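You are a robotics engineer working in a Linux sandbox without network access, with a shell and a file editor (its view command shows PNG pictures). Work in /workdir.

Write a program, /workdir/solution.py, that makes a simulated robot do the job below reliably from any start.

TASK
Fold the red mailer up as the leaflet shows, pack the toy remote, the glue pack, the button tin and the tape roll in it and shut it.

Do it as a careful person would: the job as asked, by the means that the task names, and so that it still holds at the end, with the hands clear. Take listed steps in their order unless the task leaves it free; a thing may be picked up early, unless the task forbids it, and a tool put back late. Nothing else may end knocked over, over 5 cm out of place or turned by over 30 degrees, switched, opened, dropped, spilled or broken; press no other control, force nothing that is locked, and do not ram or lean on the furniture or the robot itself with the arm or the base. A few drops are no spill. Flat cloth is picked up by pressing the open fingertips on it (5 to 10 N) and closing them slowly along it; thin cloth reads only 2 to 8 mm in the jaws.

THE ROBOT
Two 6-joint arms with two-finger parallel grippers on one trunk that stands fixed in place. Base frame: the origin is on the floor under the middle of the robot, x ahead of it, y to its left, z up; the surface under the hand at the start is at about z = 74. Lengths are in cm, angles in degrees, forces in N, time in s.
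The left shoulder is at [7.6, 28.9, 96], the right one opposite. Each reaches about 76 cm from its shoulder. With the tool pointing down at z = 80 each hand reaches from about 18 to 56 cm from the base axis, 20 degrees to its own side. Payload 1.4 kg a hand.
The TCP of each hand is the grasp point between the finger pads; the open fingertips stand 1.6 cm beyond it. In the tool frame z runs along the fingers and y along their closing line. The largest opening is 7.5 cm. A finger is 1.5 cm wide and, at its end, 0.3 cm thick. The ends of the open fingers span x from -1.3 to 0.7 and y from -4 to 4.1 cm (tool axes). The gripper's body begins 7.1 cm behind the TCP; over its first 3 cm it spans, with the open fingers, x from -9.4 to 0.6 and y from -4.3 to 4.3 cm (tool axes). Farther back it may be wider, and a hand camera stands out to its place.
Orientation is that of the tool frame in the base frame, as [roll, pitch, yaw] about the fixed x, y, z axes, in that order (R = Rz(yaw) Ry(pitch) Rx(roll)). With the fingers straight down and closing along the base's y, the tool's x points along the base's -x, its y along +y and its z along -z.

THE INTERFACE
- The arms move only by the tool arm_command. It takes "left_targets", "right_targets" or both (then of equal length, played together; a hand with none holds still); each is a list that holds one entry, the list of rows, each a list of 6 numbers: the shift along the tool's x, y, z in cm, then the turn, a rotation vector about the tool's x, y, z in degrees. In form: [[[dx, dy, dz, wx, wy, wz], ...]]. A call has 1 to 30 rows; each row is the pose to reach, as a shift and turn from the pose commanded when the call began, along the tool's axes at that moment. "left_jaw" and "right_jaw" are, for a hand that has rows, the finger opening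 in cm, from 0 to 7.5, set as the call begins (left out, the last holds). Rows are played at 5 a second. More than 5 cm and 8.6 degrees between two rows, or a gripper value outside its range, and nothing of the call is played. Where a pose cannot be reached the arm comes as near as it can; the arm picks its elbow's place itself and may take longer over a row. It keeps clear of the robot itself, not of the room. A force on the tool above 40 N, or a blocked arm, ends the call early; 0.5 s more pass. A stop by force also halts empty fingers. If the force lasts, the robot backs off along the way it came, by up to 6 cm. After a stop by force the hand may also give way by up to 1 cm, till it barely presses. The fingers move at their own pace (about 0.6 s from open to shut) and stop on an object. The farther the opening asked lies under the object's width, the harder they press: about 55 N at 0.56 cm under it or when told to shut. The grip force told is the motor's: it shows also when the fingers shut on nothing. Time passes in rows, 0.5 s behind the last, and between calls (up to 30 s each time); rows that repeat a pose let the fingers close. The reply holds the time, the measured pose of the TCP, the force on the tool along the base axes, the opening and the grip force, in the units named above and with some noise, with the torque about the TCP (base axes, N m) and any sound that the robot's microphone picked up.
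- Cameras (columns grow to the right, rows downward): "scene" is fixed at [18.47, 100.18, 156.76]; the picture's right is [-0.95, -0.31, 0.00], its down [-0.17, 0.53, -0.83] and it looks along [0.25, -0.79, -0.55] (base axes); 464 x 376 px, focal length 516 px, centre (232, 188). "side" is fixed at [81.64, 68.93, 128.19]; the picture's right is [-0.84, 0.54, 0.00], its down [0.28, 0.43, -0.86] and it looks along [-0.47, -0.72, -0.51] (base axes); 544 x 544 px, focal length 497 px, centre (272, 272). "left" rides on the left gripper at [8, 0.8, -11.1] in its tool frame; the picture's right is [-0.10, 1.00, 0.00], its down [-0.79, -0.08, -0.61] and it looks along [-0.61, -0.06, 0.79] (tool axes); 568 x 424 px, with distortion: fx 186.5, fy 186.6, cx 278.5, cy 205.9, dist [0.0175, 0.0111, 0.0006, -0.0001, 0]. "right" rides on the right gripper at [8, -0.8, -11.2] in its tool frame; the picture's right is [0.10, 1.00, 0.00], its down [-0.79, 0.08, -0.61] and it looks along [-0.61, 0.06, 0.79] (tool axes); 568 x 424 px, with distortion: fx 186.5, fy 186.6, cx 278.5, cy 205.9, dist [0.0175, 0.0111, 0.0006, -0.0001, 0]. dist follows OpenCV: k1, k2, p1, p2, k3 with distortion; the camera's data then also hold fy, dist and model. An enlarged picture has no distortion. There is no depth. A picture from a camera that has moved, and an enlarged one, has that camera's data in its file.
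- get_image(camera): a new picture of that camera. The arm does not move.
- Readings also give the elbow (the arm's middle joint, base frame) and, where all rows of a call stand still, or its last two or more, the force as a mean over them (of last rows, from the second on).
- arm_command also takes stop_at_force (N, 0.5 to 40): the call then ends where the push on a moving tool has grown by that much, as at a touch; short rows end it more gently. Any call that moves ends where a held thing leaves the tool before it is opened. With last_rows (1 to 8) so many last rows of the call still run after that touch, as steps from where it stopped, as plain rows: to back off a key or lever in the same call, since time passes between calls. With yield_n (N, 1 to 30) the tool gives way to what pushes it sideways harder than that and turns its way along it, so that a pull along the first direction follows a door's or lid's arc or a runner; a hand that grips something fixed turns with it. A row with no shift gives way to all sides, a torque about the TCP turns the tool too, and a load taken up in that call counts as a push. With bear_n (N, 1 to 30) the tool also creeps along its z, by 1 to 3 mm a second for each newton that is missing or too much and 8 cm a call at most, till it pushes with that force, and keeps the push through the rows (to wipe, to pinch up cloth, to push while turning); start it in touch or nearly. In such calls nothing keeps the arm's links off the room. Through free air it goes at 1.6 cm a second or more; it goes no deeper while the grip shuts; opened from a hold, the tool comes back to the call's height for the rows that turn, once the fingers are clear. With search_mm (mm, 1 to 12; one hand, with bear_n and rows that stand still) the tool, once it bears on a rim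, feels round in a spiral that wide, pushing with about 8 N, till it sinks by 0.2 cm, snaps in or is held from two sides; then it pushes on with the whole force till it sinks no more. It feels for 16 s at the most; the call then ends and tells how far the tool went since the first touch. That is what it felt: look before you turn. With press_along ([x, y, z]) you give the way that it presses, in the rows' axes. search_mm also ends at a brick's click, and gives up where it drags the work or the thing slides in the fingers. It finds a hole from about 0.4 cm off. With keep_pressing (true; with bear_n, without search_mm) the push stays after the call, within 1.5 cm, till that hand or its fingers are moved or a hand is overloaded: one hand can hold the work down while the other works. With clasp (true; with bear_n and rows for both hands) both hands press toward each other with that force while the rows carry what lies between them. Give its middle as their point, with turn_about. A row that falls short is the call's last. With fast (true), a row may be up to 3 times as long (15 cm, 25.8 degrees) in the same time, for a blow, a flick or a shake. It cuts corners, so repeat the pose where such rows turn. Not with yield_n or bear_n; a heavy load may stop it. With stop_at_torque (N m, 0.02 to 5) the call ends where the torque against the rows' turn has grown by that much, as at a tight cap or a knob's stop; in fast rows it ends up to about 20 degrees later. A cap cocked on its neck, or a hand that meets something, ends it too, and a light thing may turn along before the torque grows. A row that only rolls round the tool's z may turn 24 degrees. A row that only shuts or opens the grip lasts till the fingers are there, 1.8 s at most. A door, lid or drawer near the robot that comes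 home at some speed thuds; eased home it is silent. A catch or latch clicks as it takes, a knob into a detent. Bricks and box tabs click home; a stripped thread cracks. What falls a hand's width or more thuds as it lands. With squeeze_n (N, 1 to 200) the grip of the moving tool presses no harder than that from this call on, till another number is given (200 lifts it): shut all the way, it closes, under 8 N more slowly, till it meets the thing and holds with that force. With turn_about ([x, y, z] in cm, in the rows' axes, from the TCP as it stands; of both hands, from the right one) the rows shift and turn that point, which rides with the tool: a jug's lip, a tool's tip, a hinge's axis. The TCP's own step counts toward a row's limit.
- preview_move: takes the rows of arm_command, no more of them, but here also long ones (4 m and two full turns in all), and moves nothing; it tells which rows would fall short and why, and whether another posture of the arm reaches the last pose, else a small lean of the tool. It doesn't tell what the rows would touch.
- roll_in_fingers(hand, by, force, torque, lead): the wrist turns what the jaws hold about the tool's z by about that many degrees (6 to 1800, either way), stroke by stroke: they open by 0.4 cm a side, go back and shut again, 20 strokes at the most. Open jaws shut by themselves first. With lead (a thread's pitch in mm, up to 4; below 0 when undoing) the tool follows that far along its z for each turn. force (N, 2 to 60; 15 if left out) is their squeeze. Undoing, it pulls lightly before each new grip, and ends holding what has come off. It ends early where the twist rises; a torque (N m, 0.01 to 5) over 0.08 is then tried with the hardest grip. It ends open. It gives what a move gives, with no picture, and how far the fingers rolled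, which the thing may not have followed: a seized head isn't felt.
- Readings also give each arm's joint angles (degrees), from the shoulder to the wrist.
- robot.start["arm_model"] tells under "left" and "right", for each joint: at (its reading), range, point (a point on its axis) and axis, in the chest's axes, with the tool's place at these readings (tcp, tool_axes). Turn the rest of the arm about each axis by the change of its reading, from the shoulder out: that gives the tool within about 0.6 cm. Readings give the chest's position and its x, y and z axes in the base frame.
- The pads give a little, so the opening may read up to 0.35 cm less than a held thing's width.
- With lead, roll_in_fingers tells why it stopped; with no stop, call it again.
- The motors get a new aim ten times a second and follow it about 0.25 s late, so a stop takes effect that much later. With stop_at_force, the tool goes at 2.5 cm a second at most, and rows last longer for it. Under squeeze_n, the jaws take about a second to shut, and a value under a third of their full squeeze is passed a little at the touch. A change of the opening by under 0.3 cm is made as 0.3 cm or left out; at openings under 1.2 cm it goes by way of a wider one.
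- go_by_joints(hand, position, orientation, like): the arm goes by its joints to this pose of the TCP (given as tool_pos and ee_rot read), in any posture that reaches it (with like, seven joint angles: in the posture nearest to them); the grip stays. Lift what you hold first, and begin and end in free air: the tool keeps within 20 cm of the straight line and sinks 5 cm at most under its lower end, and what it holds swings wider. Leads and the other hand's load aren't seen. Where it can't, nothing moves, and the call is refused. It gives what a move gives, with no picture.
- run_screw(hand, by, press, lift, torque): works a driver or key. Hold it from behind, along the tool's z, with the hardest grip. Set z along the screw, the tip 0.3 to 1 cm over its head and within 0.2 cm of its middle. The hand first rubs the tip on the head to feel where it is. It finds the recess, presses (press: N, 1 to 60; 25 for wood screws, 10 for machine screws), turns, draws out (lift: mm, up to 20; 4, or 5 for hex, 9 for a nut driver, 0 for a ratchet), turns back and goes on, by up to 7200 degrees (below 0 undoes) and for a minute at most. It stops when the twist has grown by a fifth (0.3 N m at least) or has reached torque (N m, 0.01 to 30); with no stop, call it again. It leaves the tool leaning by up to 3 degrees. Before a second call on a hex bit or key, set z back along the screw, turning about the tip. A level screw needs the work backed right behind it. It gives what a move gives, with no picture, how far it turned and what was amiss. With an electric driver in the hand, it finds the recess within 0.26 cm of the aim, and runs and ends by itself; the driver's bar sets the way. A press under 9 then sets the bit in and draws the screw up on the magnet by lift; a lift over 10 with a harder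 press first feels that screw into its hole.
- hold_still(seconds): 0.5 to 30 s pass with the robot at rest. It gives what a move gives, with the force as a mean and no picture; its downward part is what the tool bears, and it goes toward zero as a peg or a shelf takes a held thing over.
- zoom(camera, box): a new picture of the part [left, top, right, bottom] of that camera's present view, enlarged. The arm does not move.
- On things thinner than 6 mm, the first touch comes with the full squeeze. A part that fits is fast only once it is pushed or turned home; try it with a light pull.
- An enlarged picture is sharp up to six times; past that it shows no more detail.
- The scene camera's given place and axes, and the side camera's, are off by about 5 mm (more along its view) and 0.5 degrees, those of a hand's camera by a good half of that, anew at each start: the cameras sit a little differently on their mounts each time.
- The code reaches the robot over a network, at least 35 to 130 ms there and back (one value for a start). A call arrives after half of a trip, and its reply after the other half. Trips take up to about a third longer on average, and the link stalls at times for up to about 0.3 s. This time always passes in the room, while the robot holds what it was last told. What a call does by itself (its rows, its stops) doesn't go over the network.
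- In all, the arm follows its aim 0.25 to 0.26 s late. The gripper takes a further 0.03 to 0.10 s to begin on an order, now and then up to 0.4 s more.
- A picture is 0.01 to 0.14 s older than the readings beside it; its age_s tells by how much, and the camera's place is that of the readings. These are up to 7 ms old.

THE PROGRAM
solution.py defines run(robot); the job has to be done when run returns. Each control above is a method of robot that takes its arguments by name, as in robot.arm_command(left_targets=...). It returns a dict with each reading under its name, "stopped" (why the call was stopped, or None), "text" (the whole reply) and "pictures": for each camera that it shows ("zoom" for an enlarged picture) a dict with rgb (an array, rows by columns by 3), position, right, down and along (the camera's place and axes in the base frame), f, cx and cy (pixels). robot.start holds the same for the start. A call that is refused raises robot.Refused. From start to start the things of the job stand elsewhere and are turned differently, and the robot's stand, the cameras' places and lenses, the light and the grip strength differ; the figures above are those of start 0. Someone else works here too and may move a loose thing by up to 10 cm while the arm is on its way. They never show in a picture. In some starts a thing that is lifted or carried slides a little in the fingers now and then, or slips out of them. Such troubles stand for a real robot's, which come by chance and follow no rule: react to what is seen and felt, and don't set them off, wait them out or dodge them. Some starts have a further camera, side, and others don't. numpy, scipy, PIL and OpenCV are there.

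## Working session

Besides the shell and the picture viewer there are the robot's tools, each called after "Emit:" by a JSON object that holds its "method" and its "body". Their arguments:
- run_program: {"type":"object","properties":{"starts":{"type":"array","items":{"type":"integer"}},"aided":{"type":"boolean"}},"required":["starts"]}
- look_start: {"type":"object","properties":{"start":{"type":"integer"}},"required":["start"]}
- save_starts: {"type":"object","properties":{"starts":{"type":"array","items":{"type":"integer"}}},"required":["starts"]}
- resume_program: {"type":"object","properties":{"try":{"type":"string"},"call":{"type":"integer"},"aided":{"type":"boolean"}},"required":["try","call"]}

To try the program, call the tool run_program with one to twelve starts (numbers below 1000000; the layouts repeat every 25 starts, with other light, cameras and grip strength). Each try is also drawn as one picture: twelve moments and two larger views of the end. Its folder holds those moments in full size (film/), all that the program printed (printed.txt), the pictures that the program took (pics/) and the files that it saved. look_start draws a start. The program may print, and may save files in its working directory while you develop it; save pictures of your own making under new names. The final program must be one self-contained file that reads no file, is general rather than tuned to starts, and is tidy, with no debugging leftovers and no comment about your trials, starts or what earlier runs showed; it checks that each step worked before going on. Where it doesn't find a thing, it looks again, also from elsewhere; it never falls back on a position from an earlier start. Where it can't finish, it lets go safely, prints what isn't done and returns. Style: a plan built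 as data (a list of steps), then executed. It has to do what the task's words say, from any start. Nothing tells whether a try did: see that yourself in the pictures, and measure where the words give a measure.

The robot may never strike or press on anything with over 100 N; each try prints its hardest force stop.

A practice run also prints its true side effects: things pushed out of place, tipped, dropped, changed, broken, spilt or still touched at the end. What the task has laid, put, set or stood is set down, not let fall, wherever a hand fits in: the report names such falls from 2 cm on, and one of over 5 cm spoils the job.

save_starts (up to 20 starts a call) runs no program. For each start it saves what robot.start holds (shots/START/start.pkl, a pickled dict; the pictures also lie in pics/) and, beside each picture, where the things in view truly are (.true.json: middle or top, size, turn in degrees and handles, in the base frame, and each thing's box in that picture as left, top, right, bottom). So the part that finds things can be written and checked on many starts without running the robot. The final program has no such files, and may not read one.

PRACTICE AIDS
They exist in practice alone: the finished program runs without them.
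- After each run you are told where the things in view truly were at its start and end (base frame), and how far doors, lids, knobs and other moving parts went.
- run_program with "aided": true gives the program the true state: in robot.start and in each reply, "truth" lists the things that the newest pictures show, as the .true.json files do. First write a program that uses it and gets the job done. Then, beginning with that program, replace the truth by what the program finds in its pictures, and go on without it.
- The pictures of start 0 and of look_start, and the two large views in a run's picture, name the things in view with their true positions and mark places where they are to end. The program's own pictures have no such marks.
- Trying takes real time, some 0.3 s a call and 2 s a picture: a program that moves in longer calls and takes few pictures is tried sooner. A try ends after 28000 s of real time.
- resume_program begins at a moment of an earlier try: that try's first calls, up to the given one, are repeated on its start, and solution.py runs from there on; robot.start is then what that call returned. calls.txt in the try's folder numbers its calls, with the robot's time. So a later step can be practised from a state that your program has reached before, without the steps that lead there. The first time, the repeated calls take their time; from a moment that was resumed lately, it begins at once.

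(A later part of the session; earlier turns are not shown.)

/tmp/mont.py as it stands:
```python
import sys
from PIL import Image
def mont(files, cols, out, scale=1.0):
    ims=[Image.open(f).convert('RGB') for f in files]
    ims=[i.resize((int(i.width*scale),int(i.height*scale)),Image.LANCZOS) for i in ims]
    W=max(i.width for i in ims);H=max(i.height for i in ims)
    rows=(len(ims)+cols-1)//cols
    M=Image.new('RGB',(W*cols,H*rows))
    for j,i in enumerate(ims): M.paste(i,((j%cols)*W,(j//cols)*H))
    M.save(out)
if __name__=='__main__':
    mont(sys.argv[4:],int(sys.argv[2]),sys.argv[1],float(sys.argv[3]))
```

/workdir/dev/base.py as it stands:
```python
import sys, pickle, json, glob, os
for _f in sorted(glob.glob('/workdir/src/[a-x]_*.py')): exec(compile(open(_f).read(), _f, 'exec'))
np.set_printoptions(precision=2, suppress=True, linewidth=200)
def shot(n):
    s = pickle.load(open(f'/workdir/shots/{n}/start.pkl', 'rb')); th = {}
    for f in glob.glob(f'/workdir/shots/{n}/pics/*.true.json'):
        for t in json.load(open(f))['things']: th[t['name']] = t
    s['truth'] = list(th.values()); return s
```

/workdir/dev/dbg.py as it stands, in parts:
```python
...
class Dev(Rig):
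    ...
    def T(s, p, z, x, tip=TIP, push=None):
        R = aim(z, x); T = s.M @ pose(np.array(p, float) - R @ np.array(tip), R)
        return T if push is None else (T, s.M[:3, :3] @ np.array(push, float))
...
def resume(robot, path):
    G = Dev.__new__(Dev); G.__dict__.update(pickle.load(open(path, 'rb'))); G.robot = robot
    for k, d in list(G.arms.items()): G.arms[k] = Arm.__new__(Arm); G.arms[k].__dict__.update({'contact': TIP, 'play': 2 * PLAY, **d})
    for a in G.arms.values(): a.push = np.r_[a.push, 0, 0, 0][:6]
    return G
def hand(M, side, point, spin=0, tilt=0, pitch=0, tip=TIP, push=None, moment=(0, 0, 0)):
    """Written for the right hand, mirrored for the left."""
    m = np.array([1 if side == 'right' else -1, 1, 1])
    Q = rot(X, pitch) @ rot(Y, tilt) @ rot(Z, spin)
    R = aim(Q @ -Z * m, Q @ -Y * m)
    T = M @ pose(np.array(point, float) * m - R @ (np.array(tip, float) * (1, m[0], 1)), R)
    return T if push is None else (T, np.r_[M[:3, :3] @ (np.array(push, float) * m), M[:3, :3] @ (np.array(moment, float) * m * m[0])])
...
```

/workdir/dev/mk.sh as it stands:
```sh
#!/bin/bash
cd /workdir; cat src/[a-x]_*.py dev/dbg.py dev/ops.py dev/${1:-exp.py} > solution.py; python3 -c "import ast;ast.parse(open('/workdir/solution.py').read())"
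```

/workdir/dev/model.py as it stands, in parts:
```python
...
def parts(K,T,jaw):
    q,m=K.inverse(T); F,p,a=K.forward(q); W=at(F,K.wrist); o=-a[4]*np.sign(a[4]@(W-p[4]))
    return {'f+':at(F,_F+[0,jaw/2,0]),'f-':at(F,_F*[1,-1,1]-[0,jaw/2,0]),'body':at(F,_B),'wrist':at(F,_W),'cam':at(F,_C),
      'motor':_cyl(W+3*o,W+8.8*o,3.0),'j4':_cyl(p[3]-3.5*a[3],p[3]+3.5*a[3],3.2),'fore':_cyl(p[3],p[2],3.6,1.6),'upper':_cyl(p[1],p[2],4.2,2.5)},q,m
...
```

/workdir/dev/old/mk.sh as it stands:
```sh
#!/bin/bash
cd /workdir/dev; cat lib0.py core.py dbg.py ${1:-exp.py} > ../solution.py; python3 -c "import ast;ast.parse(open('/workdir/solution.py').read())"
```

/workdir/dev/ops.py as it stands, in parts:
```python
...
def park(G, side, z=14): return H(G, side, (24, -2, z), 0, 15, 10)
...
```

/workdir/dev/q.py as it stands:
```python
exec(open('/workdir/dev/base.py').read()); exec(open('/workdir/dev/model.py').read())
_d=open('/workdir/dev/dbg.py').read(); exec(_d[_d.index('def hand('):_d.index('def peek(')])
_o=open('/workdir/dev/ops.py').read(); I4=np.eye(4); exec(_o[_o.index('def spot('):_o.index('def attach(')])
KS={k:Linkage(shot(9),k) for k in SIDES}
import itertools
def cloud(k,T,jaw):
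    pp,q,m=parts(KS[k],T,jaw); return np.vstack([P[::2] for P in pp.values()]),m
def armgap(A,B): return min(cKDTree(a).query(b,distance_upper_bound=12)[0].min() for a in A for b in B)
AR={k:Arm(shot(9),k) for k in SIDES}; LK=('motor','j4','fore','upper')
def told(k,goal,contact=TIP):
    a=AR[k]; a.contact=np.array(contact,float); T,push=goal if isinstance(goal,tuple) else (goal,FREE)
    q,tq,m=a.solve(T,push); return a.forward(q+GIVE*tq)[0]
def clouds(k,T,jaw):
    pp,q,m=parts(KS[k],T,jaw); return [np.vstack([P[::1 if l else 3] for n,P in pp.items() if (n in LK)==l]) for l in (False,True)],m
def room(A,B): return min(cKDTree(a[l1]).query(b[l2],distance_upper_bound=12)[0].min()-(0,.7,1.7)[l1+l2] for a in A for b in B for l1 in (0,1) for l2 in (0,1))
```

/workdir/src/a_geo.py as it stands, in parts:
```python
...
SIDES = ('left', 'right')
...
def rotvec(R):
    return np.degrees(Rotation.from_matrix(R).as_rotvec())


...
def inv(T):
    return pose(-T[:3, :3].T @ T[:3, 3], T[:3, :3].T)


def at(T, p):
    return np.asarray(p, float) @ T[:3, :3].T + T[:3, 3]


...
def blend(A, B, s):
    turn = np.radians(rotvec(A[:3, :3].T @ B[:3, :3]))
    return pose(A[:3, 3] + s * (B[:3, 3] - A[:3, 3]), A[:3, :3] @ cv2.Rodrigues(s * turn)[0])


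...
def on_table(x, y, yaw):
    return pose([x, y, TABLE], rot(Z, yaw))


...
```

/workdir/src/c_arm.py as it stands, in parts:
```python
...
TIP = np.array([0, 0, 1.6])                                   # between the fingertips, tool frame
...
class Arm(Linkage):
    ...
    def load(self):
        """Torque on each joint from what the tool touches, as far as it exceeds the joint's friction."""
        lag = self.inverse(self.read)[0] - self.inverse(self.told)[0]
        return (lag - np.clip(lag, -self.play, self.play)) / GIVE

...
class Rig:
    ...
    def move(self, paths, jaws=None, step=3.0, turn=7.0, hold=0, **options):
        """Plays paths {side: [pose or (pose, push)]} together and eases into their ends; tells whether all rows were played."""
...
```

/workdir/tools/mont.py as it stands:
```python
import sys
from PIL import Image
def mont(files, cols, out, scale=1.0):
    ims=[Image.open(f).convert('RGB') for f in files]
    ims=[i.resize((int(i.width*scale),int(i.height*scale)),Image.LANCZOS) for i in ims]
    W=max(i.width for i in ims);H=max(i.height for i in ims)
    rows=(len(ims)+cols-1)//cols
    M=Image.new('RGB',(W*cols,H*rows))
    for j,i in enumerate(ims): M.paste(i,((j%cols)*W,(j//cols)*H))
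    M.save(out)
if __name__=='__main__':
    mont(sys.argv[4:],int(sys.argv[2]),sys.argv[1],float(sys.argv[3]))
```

```bash
cd /workdir; head -60 runs/049_start9/printed.txt | cut -c1-200; cd runs/049_start9; python3 ../../tools/mont.py /tmp/a.png 4 0.6 $(ls s0*.png | head -12)
```

```text
   r tip [14.98 -7.44 -0.04] goal [15.35 -7.6  -0.  ] P [-3.6  0.1  0.7] w 4.61 lag [ 1.1  0.7 -1.4 -3.  -4.8  1.7] F [ 6.3 -5.1  2.1]
  [19 lift] RFE=4 (39.0, 2.5, 74.2, -90.0, 0)
   r tip [12.87 -7.09  2.92] goal [14.61 -7.6   2.57] P [-0.5  0.3  0.6] w 4.54 lag [ 0.4 -1.3 -0.8  0.1 -0.5  0.8] F [ 0.3  1.4 -3.3]
  [21 down] RFE=4 (39.0, 2.5, 74.2, -90.0, 0)
   r tip [16.4  -7.8   0.86] goal [16.55 -7.6   1.  ] P [0.8 0.4 2. ] w 4.54 lag [ 0.3  0.9  0.4 -0.5 -0.1  0.6] F [ 0.4 -0.3  4. ]
   r tip [14.88 -7.19 -0.  ] goal [15.35 -7.6  -0.  ] P [-2.6 -0.1  0.5] w 4.57 lag [ 0.9  0.7 -1.  -2.2 -3.4  1.4] F [ 3.8 -2.3  1.5]
  [24 lift] RFE=35 (39.0, 2.5, 74.2, -90.0, 0)
   r tip [14.03 -7.13  2.55] goal [14.61 -7.6   2.57] P [-2.  -0.2 -0. ] w 4.57 lag [ 0.9 -1.6 -0.9 -0.2 -1.3  1.2] F [ 2.3  2.5 -3.3]
  [26 down] RFE=14 (39.0, 2.5, 74.2, -90.0, 0)
   r tip [16.68 -7.49  0.89] goal [16.85 -7.6   1.  ] P [0.7 0.  2. ] w 4.54 lag [-0.5 -1.5  0.5  0.  -0.3 -0.8] F [-2.1  3.7 -2.1]
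  [28 skim] RFE=14 (39.0, 2.5, 74.2, -90.0, 0)
   r tip [13.72 -8.3   0.88] goal [13.78 -8.5   1.  ] P [0.8 0.1 3.3] w 2.66 lag [ 0.2  0.5 -0.1 -0.6 -1.1  0.6] F [0.  1.3 0.5]
   l tip [ 3.12 -7.68  0.37] goal [ 3.  -7.6  0.3] P [ -0.2   0.2 -19.2] w 0.0 lag [-0.5  5.6  2.7 -0.2 14.  -2.7] F [ 2.1  0.6 21.6]
   r tip [14.75 -8.29  0.1 ] goal [14.8 -8.5  0.2] P [0.8 0.1 3.3] w 2.66 lag [ 0.2  0.5 -0.1 -0.6 -1.1  0.6] F [0.  1.3 0.5]
  [30 under] RFE=23 (39.0, 2.5, 74.2, -90.0, 0)
   r tip [12.38 -8.66  1.36] goal [11.98 -8.5   1.63] P [-1.7  0.6  0.2] w 2.66 lag [ 0.6 -0.9  0.5 -2.2 -1.8  1. ] F [ 1.8  2.1 -3. ]
   l tip [ 3.11 -7.68  0.37] goal [ 3.  -7.6  0.3] P [ -0.2   0.2 -19.2] w 0.0 lag [-0.5  5.6  2.7 -0.2 14.  -2.7] F [ 2.6 -0.5 22. ]
  [32 pinch] RFE=45 (39.0, 2.5, 74.2, -90.0, 0)
   r tip [11.87 -8.61  1.83] goal [11.98 -8.5   1.63] P [-0.3  0.3 -1.2] w 0.22 lag [ 0.5 -0.4  0.3 -0.9 -0.5 -0.5] F [0.3 2.7 0.8]
   l tip [ 3.12 -7.68  0.37] goal [ 3.  -7.6  0.3] P [ -0.2   0.2 -19.2] w 0.0 lag [-0.5  5.6  2.7 -0.2 14.  -2.7] F [ 1.7 -0.9 21.6]
  !! call 34 right hand out of reach, approached as far as the arm can: row 15 (row 15: the arm would meet the robot's body; short by 0.4 cm and 1.0 degrees)
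  [35 raised] RFE=44 (39.0, 2.6, 74.2, -90.0, 0)
   r tip [12.   -8.61  1.65] goal [11.88 -8.67  2.33] P [-2.1  0.6 -2.3] w 0.22 lag [ 0.  -0.1  0.   0.   0.   0.1] F [2.4 0.1 9.8]
   l tip [-3.02 -9.61  9.59] goal [ -5.07 -10.92   8.98] P [ 9.   9.1 -3.4] w 3.49 lag [ -2.2  -4.9  12.8 -13.9  -5.2 -17.7] F [ 2.9  3.9 -0.6]
  [38 taken] RFE=44 (39.0, 2.6, 74.2, -90.0, 0)
   r tip [12.   -8.61  1.64] goal [11.88 -8.67  2.33] P [-2.1  0.6 -2.2] w 0.22 lag [ 0.  -0.1  0.   0.   0.   0.1] F [ 2.9 -0.9  9.2]
   l tip [-3.27 -7.97  3.09] goal [-5.07 -7.32  3.22] P [-13.9 -10.7  34.8] w 0.0 lag [ -5.    4.3   7.3 -15.4  -6.7 -17.9] F [0.8 0.1 2. ]
  [41 alone] front=18 RFE=29 (37.8, -0.1, 74.2, -88.0, 0)
   r tip [24.14 -3.11 11.97] goal [24. -2. 14.] P [ 0.4  1.6 18.3] w 3.02 lag [-2.7 -4.1  0.8 -1.8 -5.2 -2.7] F [-0.4  6.   0.1]
   l tip [ -5.   -13.92   0.17] goal [-5.07 -7.32  3.22] P [-6.4  1.7  9.1] w 0.0 lag [ -6.7   6.2   6.9 -12.   -3.4 -20.3] F [-2.4  0.5  4.8]
top 139
  [43 w90] front=18 RFE=29 (38.2, -0.2, 74.2, -89.0, 0)
   l tip [ -6.32 -12.81   0.71] goal [-5.5  -5.4   3.35] P [-7.2  3.9 -4.2] w 0.0 lag [ -2.8  -1.3   1.8   0.4   3.8 -18.7] F [ 0.2 -4.6  3.8]
  [45 w125] front=9 RFE=29 (42.0, -1.4, 74.6, -96.0, 4)
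   l tip [-5.92 -8.81 -0.06] goal [-5.5  -3.56  2.77] P [-8.2  3.4 -5.4] w 0.0 lag [ -0.5  -1.7  -3.9  -0.2   8.5 -15.3] F [-1.2 -7.7  6.7]
  !! call 46 the left forearm leant on something, up to 6 N
  [47 w139] front=5 LBE=1 RFE=29 (43.6, -1.5, 74.2, -95.0, 0)
   l tip [-5.46 -7.33  0.33] goal [-5.5  -2.98  2.25] P [-6.3  3.7 -6.3] w 0.0 lag [ -0.3   0.4  -6.4  -2.6   9.3 -14.6] F [ -0.3 -12.2  10.9]
  !! call 48 the left forearm leant on something, up to 7 N
  !! call 49 the left forearm leant on something, up to 6 N
  [50 back] front=13 RFE=29 (43.1, -1.6, 74.2, -97.0, 0)
   l tip [-5.69 -9.38  0.92] goal [-5.5  -5.51  3.35] P [-2.4  4.1 -7.4] w 0.0 lag [ -1.4  -4.1   4.3  -2.2   3.1 -16.7] F [-0.2  3.2 -2.1]
== mark front call 51
  [55 grasp] front=10 RO=2 (41.2, -1.2, 74.9, -94.0, 8)
   r tip [15.29 -6.01  0.16] goal [14.22 -4.69  2.48] P [-1.9 -0.2  7.9] w 0.0 lag [-1.7 -5.3  0.7 -1.3 -3.5 -2. ] F [-3.3  2.   0. ]
   l tip [-5.24 -9.17  1.26] goal [-5.07 -5.53  3.76] P [-2.8  4.1 -6.7] w 0.0 lag [ -1.5  -4.1   4.2  -2.    3.  -16.7] F [ 0.5  3.4 -2.3]
  [58 folded] front=9 back=-0 RO=2 (42.9, 0.9, 75.0, -103.0, 9)
   r tip [ 9.8  -5.52 -0.05] goal [ 7.  -4.   2.5] P [-4.3 -0.3 -0.6] w 0.0 lag [-0.5 -6.   1.5 -3.5 -5.6 -1.1] F [-0.5  5.6  2.7]
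   l tip [-5.22 -9.25  1.28] goal [-5.07 -5.53  3.76] P [-3.   4.2 -6.4] w 0.0 lag [ -1.5  -4.    4.2  -2.    3.  -16.8] F [ 0.9  3.6 -2.9]
  [61 free] front=14 RFE=11 RO=1 (43.3, 1.2, 74.2, -102.0, 0)
   r tip [11.29 -3.11  7.84] goal [10.63 -1.99 11.28] P [-1.7  0.6  7.6] w 3.49 lag [-1.4 -7.3  0.3 -1.2 -2.9 -0.6] F [-0.9  1.6 -2.4]
   l tip [-5.23 -9.27  1.29] goal [-5.07 -5.53  3.76] P [-3.   4.2 -6.4] w 0.0 lag [ -1.6  -4.    4.1  -2.    3.  -16.8] F [-0.6  2.7 -3. ]
  [63 lifted] front=14 RFE=11 (43.3, 1.2, 74.2, -102.0, 0)
   r tip [18.9   5.21  0.18] goal [17.5  7.4  2. ] P [-1.4  2.6  4.3] w 0.0 lag [-0.1  0.6 -1.4 -2.6 -5.2 -1. ] F [ 0.7 -3.5  6.2]
   l tip [-3.81 -6.48  5.69] goal [-5.07 -5.78  6.75] P [ 0.8  5.5 -6.7] w 0.0 lag [ -0.6  -6.    4.6  -0.6   1.2 -16.9] F [-1.2 -0.6 -3.7]
  [65 under] front=14 RFE=11 (43.9, 4.1, 74.2, -102.0, 0)
   r tip [15.9   5.61  0.13] goal [13.9  7.4  0.6] P [-6.   2.4 -3. ] w 0.0 lag [ 2.   1.5 -0.7 -4.9 -1.9  0.6] F [ 6.5 -3.6 13.5]
   l tip [-3.8  -6.47  5.72] goal [-5.07 -5.78  6.75] P [ 0.8  5.6 -6.7] w 0.0 lag [ -0.6  -6.    4.6  -0.7   1.2 -16.9] F [-0.1 -0.4 -3.6]
  [67 down] front=14 RFE=11 (43.9, 4.1, 74.2, -102.0, 0)
   r tip [15.86  5.62  0.13] goal [13.9  7.4  0.6] P [-5.9  2.4 -2.9] w 0.0 lag [ 1.9  1.5 -0.7 -4.8 -1.9  0.5] F [ 6.1 -3.2 14. ]
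```

View /tmp/a.png

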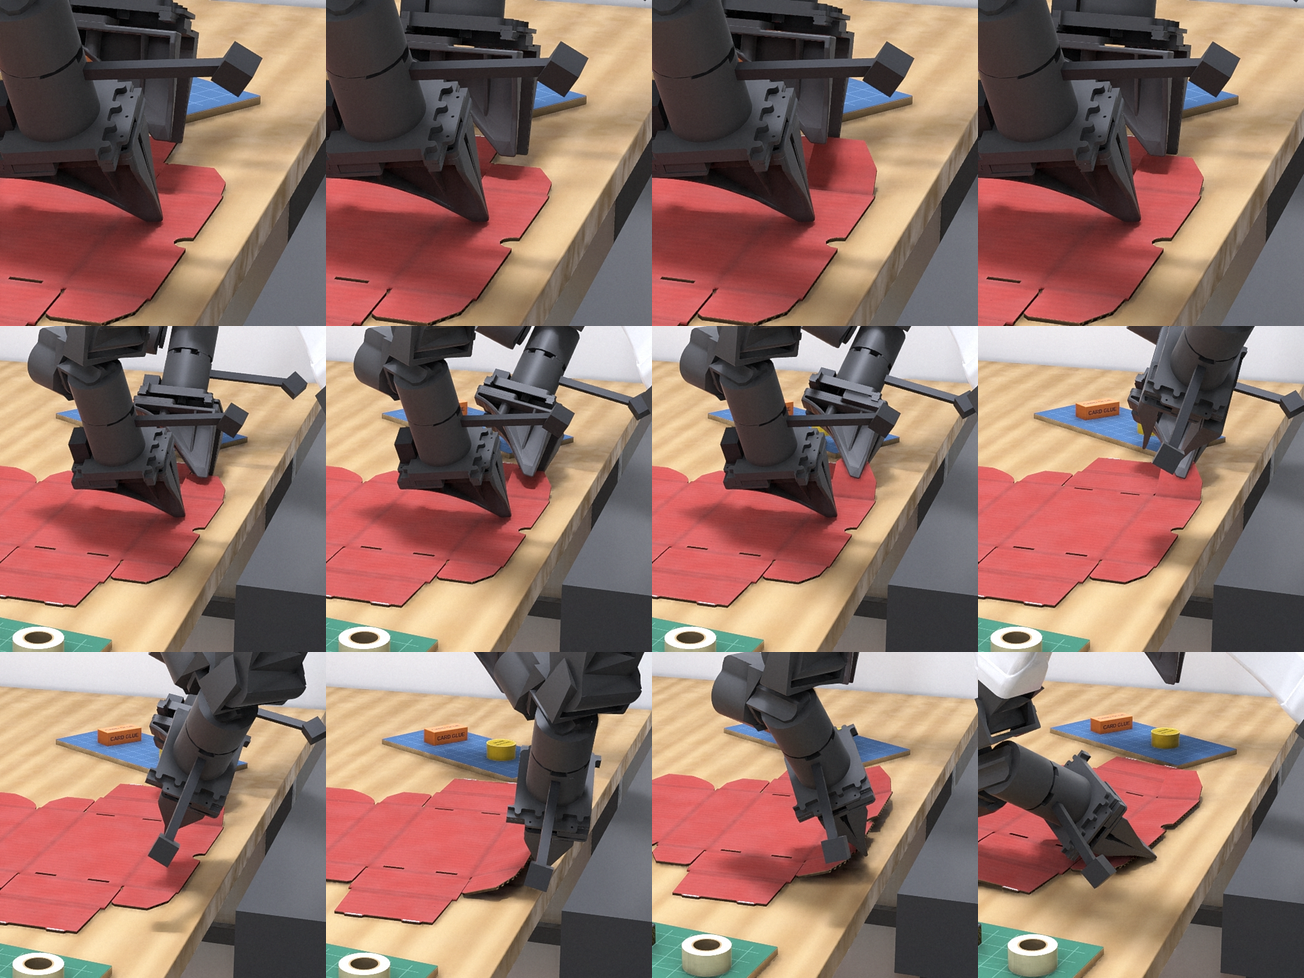

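```bash
cd /workdir; cat > dev/t1.py <<'E'
def run(robot):
    G = resume(robot, '/workdir/runs/025_start9/state_drag.pkl'); out = []
    G.move({k: park(G, k) for k in SIDES}); a = G.arms['right']; M = on_table(40, 0, -90)
    for spin, tilt, pitch in ((0, 0, 0), (0, 45, 0), (0, 45, 15), (0, 0, 30), (90, 44, 30), (90, 44, 50), (90, 0, 45), (0, 20, -15)):
        for u in (0, 6, 13, 20, 30):
            for z in (2, 8):
                A = hand(M, 'right', (u, 4, z), spin, tilt, pitch); P = [blend(a.told, A, .5), A] + [hand(M, 'right', (u, 4 - i, z), spin, tilt, pitch) for i in range(1, 29)]
                D = [inv(a.told) @ T for T in P]
                r = robot.preview_move(right_targets=[[[*d[:3, 3].tolist(), *rotvec(d[:3, :3]).tolist()] for d in D]])
                out.append(((spin, tilt, pitch, u, z), P, r['text']))
    pickle.dump(out, open('probe.pkl', 'wb')); print(out[0][2]); print(out[13][2])
E
bash dev/mk.sh t1.py
```

```text
(no output)
```

Emit:
{"method": "resume_program", "body": {"try": "025_start9", "call": 14}}

```text
start 9: the program ran to its end; ended at 31 s after 81 calls; force stops 0; side effects: none; picture: runs/050_start9/film.png
truly, at the start (base frame, cm): red mailer middle [42.2, 4.6, 74.1], turned -92.0 degrees; toy remote middle [46.3, 36.3, 75.7], turned -5.0 degrees; red mailer inside top [42.6, 4.6, 74.3], turned -92.0 degrees; glue pack middle [49.2, -38.2, 75.8], turned -130.0 degrees; button tin middle [39.8, -32.4, 75.8], turned -122.0 degrees; tape roll middle [33.4, 37.8, 75.7], turned 83.0 degrees; red mailer right front ear middle [33.6, -8.0, 74.1], turned to -0.0 degrees (shut 90.0, open 0.0); red mailer right wall top middle [41.7, -12.4, 74.1], turned to 0.0 degrees (shut 90.0, open 0.0); red mailer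 right outer wall middle [41.8, -9.2, 74.1], turned to -0.0 degrees (shut 90.0, open 0.0); red mailer right inner wall middle [41.5, -15.6, 74.1], turned to 0.0 degrees (shut 90.0, open 0.0); red mailer left front ear middle [34.5, 17.7, 74.1], turned to -0.0 degrees (shut 90.0, open 0.0); red mailer front wall middle [34.0, 4.9, 74.1], turned to -0.0 degrees (shut 90.0, open 0.0); red mailer right back ear middle [50.0, -8.6, 74.1], turned to 0.0 degrees (shut 90.0, open 0.0); red mailer left outer wall middle [42.7, 18.3, 74.1], turned to -0.0 degrees (shut 90.0, open 0.0); red mailer left wall top middle [42.8, 21.6, 74.1], turned to 0.0 degrees (shut 90.0, open 0.0); red mailer left inner wall middle [42.9, 24.7, 74.1], turned to 0.0 degrees (shut 90.0, open 0.0)
truly, at the end (base frame, cm): red mailer middle [39.0, 2.5, 74.1], turned -90.0 degrees; toy remote middle [46.3, 36.3, 75.7], turned -5.0 degrees; red mailer inside top [39.4, 2.5, 74.3], turned -90.0 degrees; glue pack middle [49.2, -38.2, 75.8], turned -130.0 degrees; button tin middle [39.8, -32.4, 75.8], turned -122.0 degrees; tape roll middle [33.4, 37.8, 75.7], turned 83.0 degrees; red mailer right inner wall middle [38.8, -17.7, 74.2], turned to -0.0 degrees (shut 90.0, open 0.0); red mailer left inner wall middle [39.1, 22.7, 74.2], turned to 0.0 degrees (shut 90.0, open 0.0); red mailer right wall top middle [38.9, -14.5, 74.2], turned to -0.0 degrees (shut 90.0, open 0.0); red mailer left wall top middle [39.1, 19.5, 74.2], turned to 0.0 degrees (shut 90.0, open 0.0); goods board middle [42.3, 36.8, 74.4], turned -97.0 degrees; red mailer right outer wall middle [38.9, -11.3, 74.2], turned to 0.0 degrees (shut 90.0, open 0.0); red mailer left outer wall middle [39.1, 16.3, 74.2], turned to 0.0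 degrees (shut 90.0, open 0.0); red mailer left front ear middle [30.9, 15.4, 74.2], turned to 0.0 degrees (shut 90.0, open 0.0); red mailer right front ear middle [30.7, -10.3, 74.2], turned to 0.0 degrees (shut 90.0, open 0.0); goods board middle [44.1, -35.0, 74.4], turned -122.0 degrees
truly, parts that move: red mailer right front ear turns from 90 (shut) to 0 (open) degrees: -0 at the start, -0 to -0 on the way, 0 at the end; red mailer right wall top turns from 90 (shut) to 0 (open) degrees: 0 at the start, 0 to 0 on the way, -0 at the end; red mailer right outer wall turns from 90 (shut) to 0 (open) degrees: -0 at the start, -0 to -0 on the way, 0 at the end; red mailer right inner wall turns from 90 (shut) to 0 (open) degrees: 0 at the start, 0 to 0 on the way, -0 at the end; red mailer left front ear turns from 90 (shut) to 0 (open) degrees: -0 at the start, -0 to -0 on the way, 0 at the end; red mailer front wall turns from 90 (shut) to 0 (open) degrees: -0 at the start, -0 to -0 on the way, 0 at the end; red mailer right back ear turns from 90 (shut) to 0 (open) degrees: 0 at the start, 0 to 0 on the way, 0 at the end; red mailer left outer wall turns from 90 (shut) to 0 (open) degrees: -0 at the start, -0 to -0 on the way, 0 at the end
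right hand would fall short: row 30 (row 30: the arm would meet the robot's body; short by 1.1 cm and 0.0 degrees; no clear posture reaches the last pose from here)
right hand would fall short: row 30 (row 30: the arm would meet the robot's body; short by 1.2 cm and 0.0 degrees; no clear posture reaches the last pose from here)
```

```bash
cd /workdir; cat > /tmp/t.py <<'E'
exec(open('/workdir/dev/q.py').read())
out=pickle.load(open('/workdir/runs/050_start9/probe.pkl','rb'))
for key,P,txt in out:
    m=re.search(r'\(row (\d+): ([^;]*); short by ([\d.]+)',txt)
    if not m: print(key,'ok'); continue
    i=int(m[1])-1; s=float(m[3]); T=P[i].copy(); T[0,3]+=s if 'body' in txt else 0
    pp,q,mm=parts(KS['right'],T,0); best=sorted((Q[:,0].min(),n,Q[Q[:,0].argmin()]) for n,Q in pp.items() if n not in('upper','fore'))[:2]
    print(key,i,m[2][-14:],s,*['%s %s'%(n,p.round(0)) for _,n,p in best],'tip',at(T,TIP).round(0),q.round(0))
E
python3 /tmp/t.py
```

```text
(0, 0, 0, 0, 2) 29 e robot's body 1.1 cam [ 7. -2. 88.] f- [16. -2. 83.] tip [17. -0. 76.] [ 63.  30. 116.  33.  90.  63.]
(0, 0, 0, 0, 8) 29 e robot's body 1.1 cam [ 7. -2. 94.] f- [16. -2. 89.] tip [17. -0. 82.] [ 63.  22. 112.  46.  90.  63.]
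(0, 0, 0, 6, 2) 29 e robot's body 1.1 cam [ 7. -8. 88.] f- [16. -8. 83.] tip [17. -6. 76.] [ 57.  22. 130.  28.  90.  57.]
(0, 0, 0, 6, 8) 29 e robot's body 1.2 cam [ 7. -8. 94.] f- [16. -8. 89.] tip [17. -6. 82.] [ 57.  13. 125.  42.  90.  57.]
(0, 0, 0, 13, 2) 29 e robot's body 1.1 cam [  7. -15.  88.] f- [ 16. -15.  83.] tip [ 17. -13.  76.] [ 48.  13. 144.  23.  90.  48.]
(0, 0, 0, 13, 8) 29 e robot's body 1.1 cam [  7. -15.  94.] f- [ 16. -15.  89.] tip [ 17. -13.  82.] [ 48.   1. 138.  40.  90.  48.]
(0, 0, 0, 20, 2) 28 e robot's body 0.9 cam [  8. -22.  88.] f- [ 17. -22.  83.] tip [ 18. -20.  76.] [ 32.   6. 153.  21.  90.  32.]
(0, 0, 0, 20, 8) 29 e robot's body 1.1 cam [  7. -22.  94.] f- [ 16. -22.  89.] tip [ 17. -20.  82.] [ 33.  -9. 148.  41.  90.  33.]
(0, 0, 0, 30, 2) 25 e robot's body 0.5 cam [ 10. -32.  88.] f- [ 20. -32.  83.] tip [ 21. -30.  76.] [  0.   5. 153.  21.  90.   0.]
(0, 0, 0, 30, 8) 23 e robot's body 0.9 cam [ 13. -32.  94.] f- [ 22. -32.  89.] tip [ 23. -30.  82.] [  0.  -3. 142.  40.  90.   0.]
(0, 45, 0, 0, 2) 19 e robot's body 0.6 cam [17. -9. 88.] j4 [ 23. -14.  96.] tip [27. -0. 76.] [ 34.  32. 137. -19.  54.  44.]
(0, 45, 0, 0, 8) 29 e robot's body 1.1 cam [ 7. -9. 94.] j4 [ 14. -16. 100.] tip [17. -0. 82.] [ 48.   7. 154. -18.  62.  57.]
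(0, 45, 0, 6, 2) 19 e robot's body 0.6 cam [ 17. -15.  88.] j4 [ 24. -18.  96.] tip [27. -6. 76.] [ 24.  29. 142. -13.  50.  32.]
(0, 45, 0, 6, 8) 29 e robot's body 1.2 cam [  7. -15.  94.] j4 [ 14. -20. 102.] tip [17. -6. 82.] [ 36.  -1. 161. -11.  55.  45.]
(0, 45, 0, 13, 2) 19 e robot's body 0.6 cam [ 17. -22.  88.] f+ [ 26. -16.  83.] tip [ 27. -13.  76.] [  9.  28. 143.   0.  46.  13.]
(0, 45, 0, 13, 8) 28 e robot's body 0.9 cam [  8. -22.  94.] j4 [ 17. -24. 102.] tip [ 18. -13.  82.] [ 14.  -4. 161.   9.  47.  20.]
(0, 45, 0, 20, 2) 19 e robot's body 0.6 cam [ 17. -29.  88.] f+ [ 26. -23.  83.] tip [ 27. -20.  76.] [ -7.  30. 138.  19.  45.  -9.]
(0, 45, 0, 20, 8) 25 e robot's body 1.2 cam [ 11. -29.  94.] f+ [ 20. -23.  89.] tip [ 21. -20.  82.] [ -8.   7. 149.  32.  46. -12.]
(0, 45, 0, 30, 2) 19 e robot's body 0.6 cam [ 17. -39.  88.] f+ [ 26. -33.  83.] tip [ 27. -30.  76.] [-27.  37. 125.  43.  51. -36.]
(0, 45, 0, 30, 8) 29 e robot's body 1.1 cam [  7. -42.  91.] f- [ 16. -37.  85.] tip [ 17. -30.  82.] [-40.  16. 142.  55.  57. -50.]
(0, 45, 15, 0, 2) 17 e robot's body 0.9 cam [16. -9. 85.] j4 [ 21. -15.  96.] tip [29. -0. 76.] [ 36.  30. 142. -32.  62.  40.]
(0, 45, 15, 0, 8) 28 e robot's body 1.1 cam [ 5. -9. 91.] j4 [ 11. -17. 100.] tip [18. -0. 82.] [ 53.   2. 160. -27.  74.  53.]
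(0, 45, 15, 6, 2) 17 e robot's body 0.9 cam [ 16. -15.  85.] j4 [ 22. -19.  96.] tip [29. -6. 76.] [ 25.  27. 148. -29.  56.  30.]
(0, 45, 15, 6, 8) 28 e robot's body 1.2 cam [  5. -15.  91.] j4 [ 11. -21. 101.] tip [18. -6. 82.] [ 40.  -8. 168. -21.  65.  44.]
(0, 45, 15, 13, 2) 17 e robot's body 0.8 cam [ 16. -22.  85.] j4 [ 23. -23.  97.] tip [ 29. -13.  76.] [ 10.  24. 150. -18.  48.  13.]
(0, 45, 15, 13, 8) 24 e robot's body 1.1 cam [  9. -22.  91.] j4 [ 16. -24. 102.] tip [ 22. -13.  82.] [ 14.  -7. 163.  -3.  50.  17.]
(0, 45, 15, 20, 2) 17 e robot's body 0.8 cam [ 16. -29.  85.] j4 [ 25. -36.  97.] tip [ 29. -20.  76.] [ -7.  24. 146.   2.  44. -10.]
(0, 45, 15, 20, 8) 23 e robot's body 0.7 cam [ 10. -29.  91.] j4 [ 19. -36. 103.] tip [ 23. -20.  82.] [ -9.  -2. 156.  20.  43. -13.]
(0, 45, 15, 30, 2) 17 e robot's body 0.8 cam [ 16. -39.  85.] body [ 25. -34.  85.] tip [ 29. -30.  76.] [-28.  32. 131.  32.  45. -41.]
(0, 45, 15, 30, 8) 26 e robot's body 0.6 cam [  7. -39.  91.] body [ 16. -34.  91.] tip [ 20. -30.  82.] [-42.  11. 144.  51.  49. -58.]
(0, 0, 30, 0, 2) 13 e robot's body 0.4 cam [16.  2. 84.] j4 [ 21.  -2. 100.] tip [32. -0. 76.] [ 55.  32. 115.  14. 114.  51.]
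(0, 0, 30, 0, 8) 26 e robot's body 0.4 cam [ 3.  2. 90.] j4 [ 10.  -3. 107.] tip [19. -0. 82.] [ 75.  16. 122.  34. 119.  73.]
(0, 0, 30, 6, 2) 13 e robot's body 0.4 cam [16. -4. 84.] j4 [ 21.  -8. 100.] tip [32. -6. 76.] [ 49.  24. 129.   6. 112.  45.]
(0, 0, 30, 6, 8) 26 e robot's body 0.4 cam [ 3. -4. 90.] j4 [  9.  -9. 107.] tip [19. -6. 82.] [ 71.   4. 137.  29. 118.  69.]
(0, 0, 30, 13, 2) 14 e robot's body 1.3 cam [ 16. -11.  84.] j4 [ 20. -14. 100.] tip [ 32. -13.  76.] [ 39.  16. 142.  -3. 108.  35.]
(0, 0, 30, 13, 8) 26 e robot's body 0.4 cam [  3. -11.  90.] j4 [  9. -16. 107.] tip [ 19. -13.  82.] [ 65. -12. 151.  27. 117.  61.]
(0, 0, 30, 20, 2) 14 e robot's body 1.3 cam [ 16. -18.  84.] j4 [ 20. -20. 101.] tip [ 32. -20.  76.] [ 26.  10. 152. -10. 102.  22.]
(0, 0, 30, 20, 8) 22 e robot's body 1.0 cam [  8. -18.  90.] j4 [ 12. -21. 106.] tip [ 24. -20.  82.] [ 38. -22. 159.  19. 108.  34.]
(0, 0, 30, 30, 2) 14 e robot's body 1.3 cam [ 16. -32.  84.] j4 [ 20. -26. 100.] tip [ 32. -30.  76.] [  0.   6. 158. -14.  90.   0.]
(0, 0, 30, 30, 8) 20 e robot's body 1.2 cam [ 10. -32.  90.] j4 [ 14. -26. 106.] tip [ 26. -30.  82.] [  0. -28. 163.  16.  90.   0.]
(90, 44, 30, 0, 2) 19 e robot's body 0.7 j4 [ 11. -15.  94.] wrist [ 15. -11.  91.] tip [27. -0. 76.] [ 58.  27. 157. -55.  87. -42.]
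(90, 44, 30, 0, 8) 23 e robot's body 0.9 j4 [  8. -16. 100.] wrist [ 11. -11.  97.] tip [23. -0. 82.] [ 67.   4. 159. -35.  93. -37.]
(90, 44, 30, 6, 2) 19 e robot's body 0.7 j4 [ 10. -20.  94.] wrist [ 15. -17.  91.] tip [27. -6. 76.] [ 49.  25. 168. -64.  79. -48.]
(90, 44, 30, 6, 8) 23 e robot's body 0.9 j4 [  7. -21. 100.] wrist [ 11. -17.  97.] tip [23. -6. 82.] [ 59.  -9. 171. -33.  87. -42.]
(90, 44, 30, 13, 2) 18  the shoulder) 0.9 j4 [ 10. -24.  96.] wrist [ 15. -24.  91.] tip [ 27. -13.  76.] [ 30.  24. 177. -68.  65. -61.]
(90, 44, 30, 13, 8) 20  the shoulder) 0.8 j4 [  8. -25. 102.] wrist [ 13. -24.  97.] tip [ 25. -13.  82.] [ 35. -24. 177. -21.  68. -58.]
(90, 44, 30, 20, 2) 18  the shoulder) 1.2 j4 [ 12. -26.  96.] wrist [ 15. -31.  91.] tip [ 27. -20.  76.] [  2.  15. 178. -45.  47. -87.]
(90, 44, 30, 20, 8) 21  the shoulder) 1.1 j4 [  9. -26. 102.] wrist [ 12. -31.  97.] tip [ 24. -20.  82.] [  3. -41. 177.  11.  48. -87.]
(90, 44, 30, 30, 2) 6  the shoulder) 0.7 j4 [ 26. -41.  98.] wrist [ 27. -41.  91.] tip [ 39. -30.  76.] [ -21.   27.  139.    6.   39. -119.]
(90, 44, 30, 30, 8) 6  the shoulder) 0.7 j4 [ 26. -41. 104.] wrist [ 27. -41.  97.] tip [ 39. -30.  82.] [ -21.   14.  137.   22.   39. -119.]
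(90, 44, 50, 0, 2) 11 e robot's body 1.3 j4 [ 14. -15.  89.] wrist [ 19. -10.  87.] tip [35. -0. 76.] [ 51.  44. 151. -77.  89. -60.]
(90, 44, 50, 0, 8) 19 e robot's body 1.2 j4 [  8. -17.  95.] wrist [ 11. -10.  93.] tip [27. -0. 82.] [ 67.  21. 163. -65. 103. -53.]
(90, 44, 50, 6, 2) 10 e robot's body 1.1 j4 [ 14. -19.  89.] wrist [ 20. -16.  87.] tip [36. -6. 76.] [ 39.  45. 159. -85.  79. -65.]
(90, 44, 50, 6, 8) 19  the shoulder) 1.1 j4 [  6. -22.  95.] wrist [ 10. -16.  93.] tip [26. -6. 82.] [ 62.  18. 176. -77. 100. -55.]
(90, 44, 50, 13, 2) 9  the shoulder) 1.1 j4 [ 13. -23.  91.] wrist [ 20. -23.  87.] tip [ 36. -13.  76.] [ 23.  47. 166. -93.  65. -74.]
(90, 44, 50, 13, 8) 12  the shoulder) 0.3 j4 [ 10. -24.  97.] wrist [ 17. -23.  93.] tip [ 33. -13.  82.] [ 27.  17. 176. -73.  69. -72.]
(90, 44, 50, 20, 2) 11  the shoulder) 1.0 j4 [ 13. -26.  91.] wrist [ 18. -30.  87.] tip [ 34. -20.  76.] [  2.  50. 173. -94.  47. -88.]
(90, 44, 50, 20, 8) 11  the shoulder) 0.4 j4 [ 13. -26.  97.] wrist [ 18. -30.  93.] tip [ 34. -20.  82.] [  2.  10. 176. -57.  47. -88.]
(90, 44, 50, 30, 2) 5  the shoulder) 0.8 j4 [ 20. -40.  93.] wrist [ 24. -40.  87.] tip [ 40. -30.  76.] [ -24.   34.  152.  -31.   31. -120.]
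(90, 44, 50, 30, 8) 5  the shoulder) 0.8 j4 [ 20. -40.  99.] wrist [ 24. -40.  93.] tip [ 40. -30.  82.] [ -24.   15.  152.  -13.   31. -120.]
(90, 0, 45, 0, 2) 16 e robot's body 1.1 j4 [12.  0. 95.] wrist [13.  4. 89.] tip [30. -0. 76.] [ 72.  40. 117.   6. 132. -25.]
(90, 0, 45, 0, 8) 20 e robot's body 1.3 j4 [  9.   1. 102.] wrist [ 9.  4. 95.] tip [26. -0. 82.] [ 78.  29. 116.  22. 134. -17.]
(90, 0, 45, 6, 2) 16 e robot's body 1.1 j4 [12. -6. 95.] wrist [13. -2. 89.] tip [30. -6. 76.] [ 68.  33. 133.  -6. 131. -29.]
(90, 0, 45, 6, 8) 20 e robot's body 1.3 j4 [  9.  -6. 101.] wrist [ 9. -2. 95.] tip [26. -6. 82.] [ 75.  19. 133.  14. 133. -20.]
(90, 0, 45, 13, 2) 16 e robot's body 1.2 j4 [ 11. -13.  95.] wrist [13. -9. 89.] tip [ 30. -13.  76.] [ 62.  26. 150. -22. 129. -37.]
(90, 0, 45, 13, 8) 20 e robot's body 1.3 j4 [  8. -13. 101.] wrist [ 9. -9. 95.] tip [ 26. -13.  82.] [ 71.   7. 150.   5. 132. -26.]
(90, 0, 45, 20, 2) 16 e robot's body 1.2 j4 [ 10. -19.  95.] wrist [ 13. -16.  89.] tip [ 30. -20.  76.] [ 52.  23. 166. -41. 124. -48.]
(90, 0, 45, 20, 8) 20 e robot's body 1.3 j4 [  7. -20. 101.] wrist [  9. -16.  95.] tip [ 26. -20.  82.] [ 63.  -8. 166.  -3. 129. -36.]
(90, 0, 45, 30, 2) 12  the shoulder) 0.5 j4 [ 11. -25.  95.] wrist [ 16. -26.  89.] tip [ 33. -30.  76.] [ 17.  30. 176. -70. 102. -78.]
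(90, 0, 45, 30, 8) 14  the shoulder) 1.1 j4 [  9. -25. 101.] wrist [ 14. -26.  95.] tip [ 31. -30.  82.] [ 20. -19. 178. -22. 104. -76.]
(0, 20, -15, 0, 2) ok
(0, 20, -15, 0, 8) 29 e robot's body 1.1 cam [10. -6. 95.] f- [16. -0. 82.] tip [17. -0. 82.] [ 50.  19. 124.  30.  66.  54.]
(0, 20, -15, 6, 2) ok
(0, 20, -15, 6, 8) 29 e robot's body 1.1 cam [ 10. -12.  95.] f- [16. -6. 82.] tip [17. -6. 82.] [ 42.  12. 134.  31.  65.  45.]
(0, 20, -15, 13, 2) ok
(0, 20, -15, 13, 8) 29 e robot's body 1.1 cam [ 10. -19.  95.] f- [ 16. -13.  82.] tip [ 17. -13.  82.] [ 29.   6. 142.  36.  65.  31.]
(0, 20, -15, 20, 2) ok
(0, 20, -15, 20, 8) 28 e robot's body 1.2 cam [ 11. -26.  95.] f- [ 18. -20.  82.] tip [ 18. -20.  82.] [ 10.   6. 142.  43.  68.  11.]
(0, 20, -15, 30, 2) ok
(0, 20, -15, 30, 8) 29 e robot's body 1.1 cam [ 10. -36.  95.] f- [ 16. -30.  82.] tip [ 17. -30.  82.] [-17.   7. 141.  52.  75. -17.]
```

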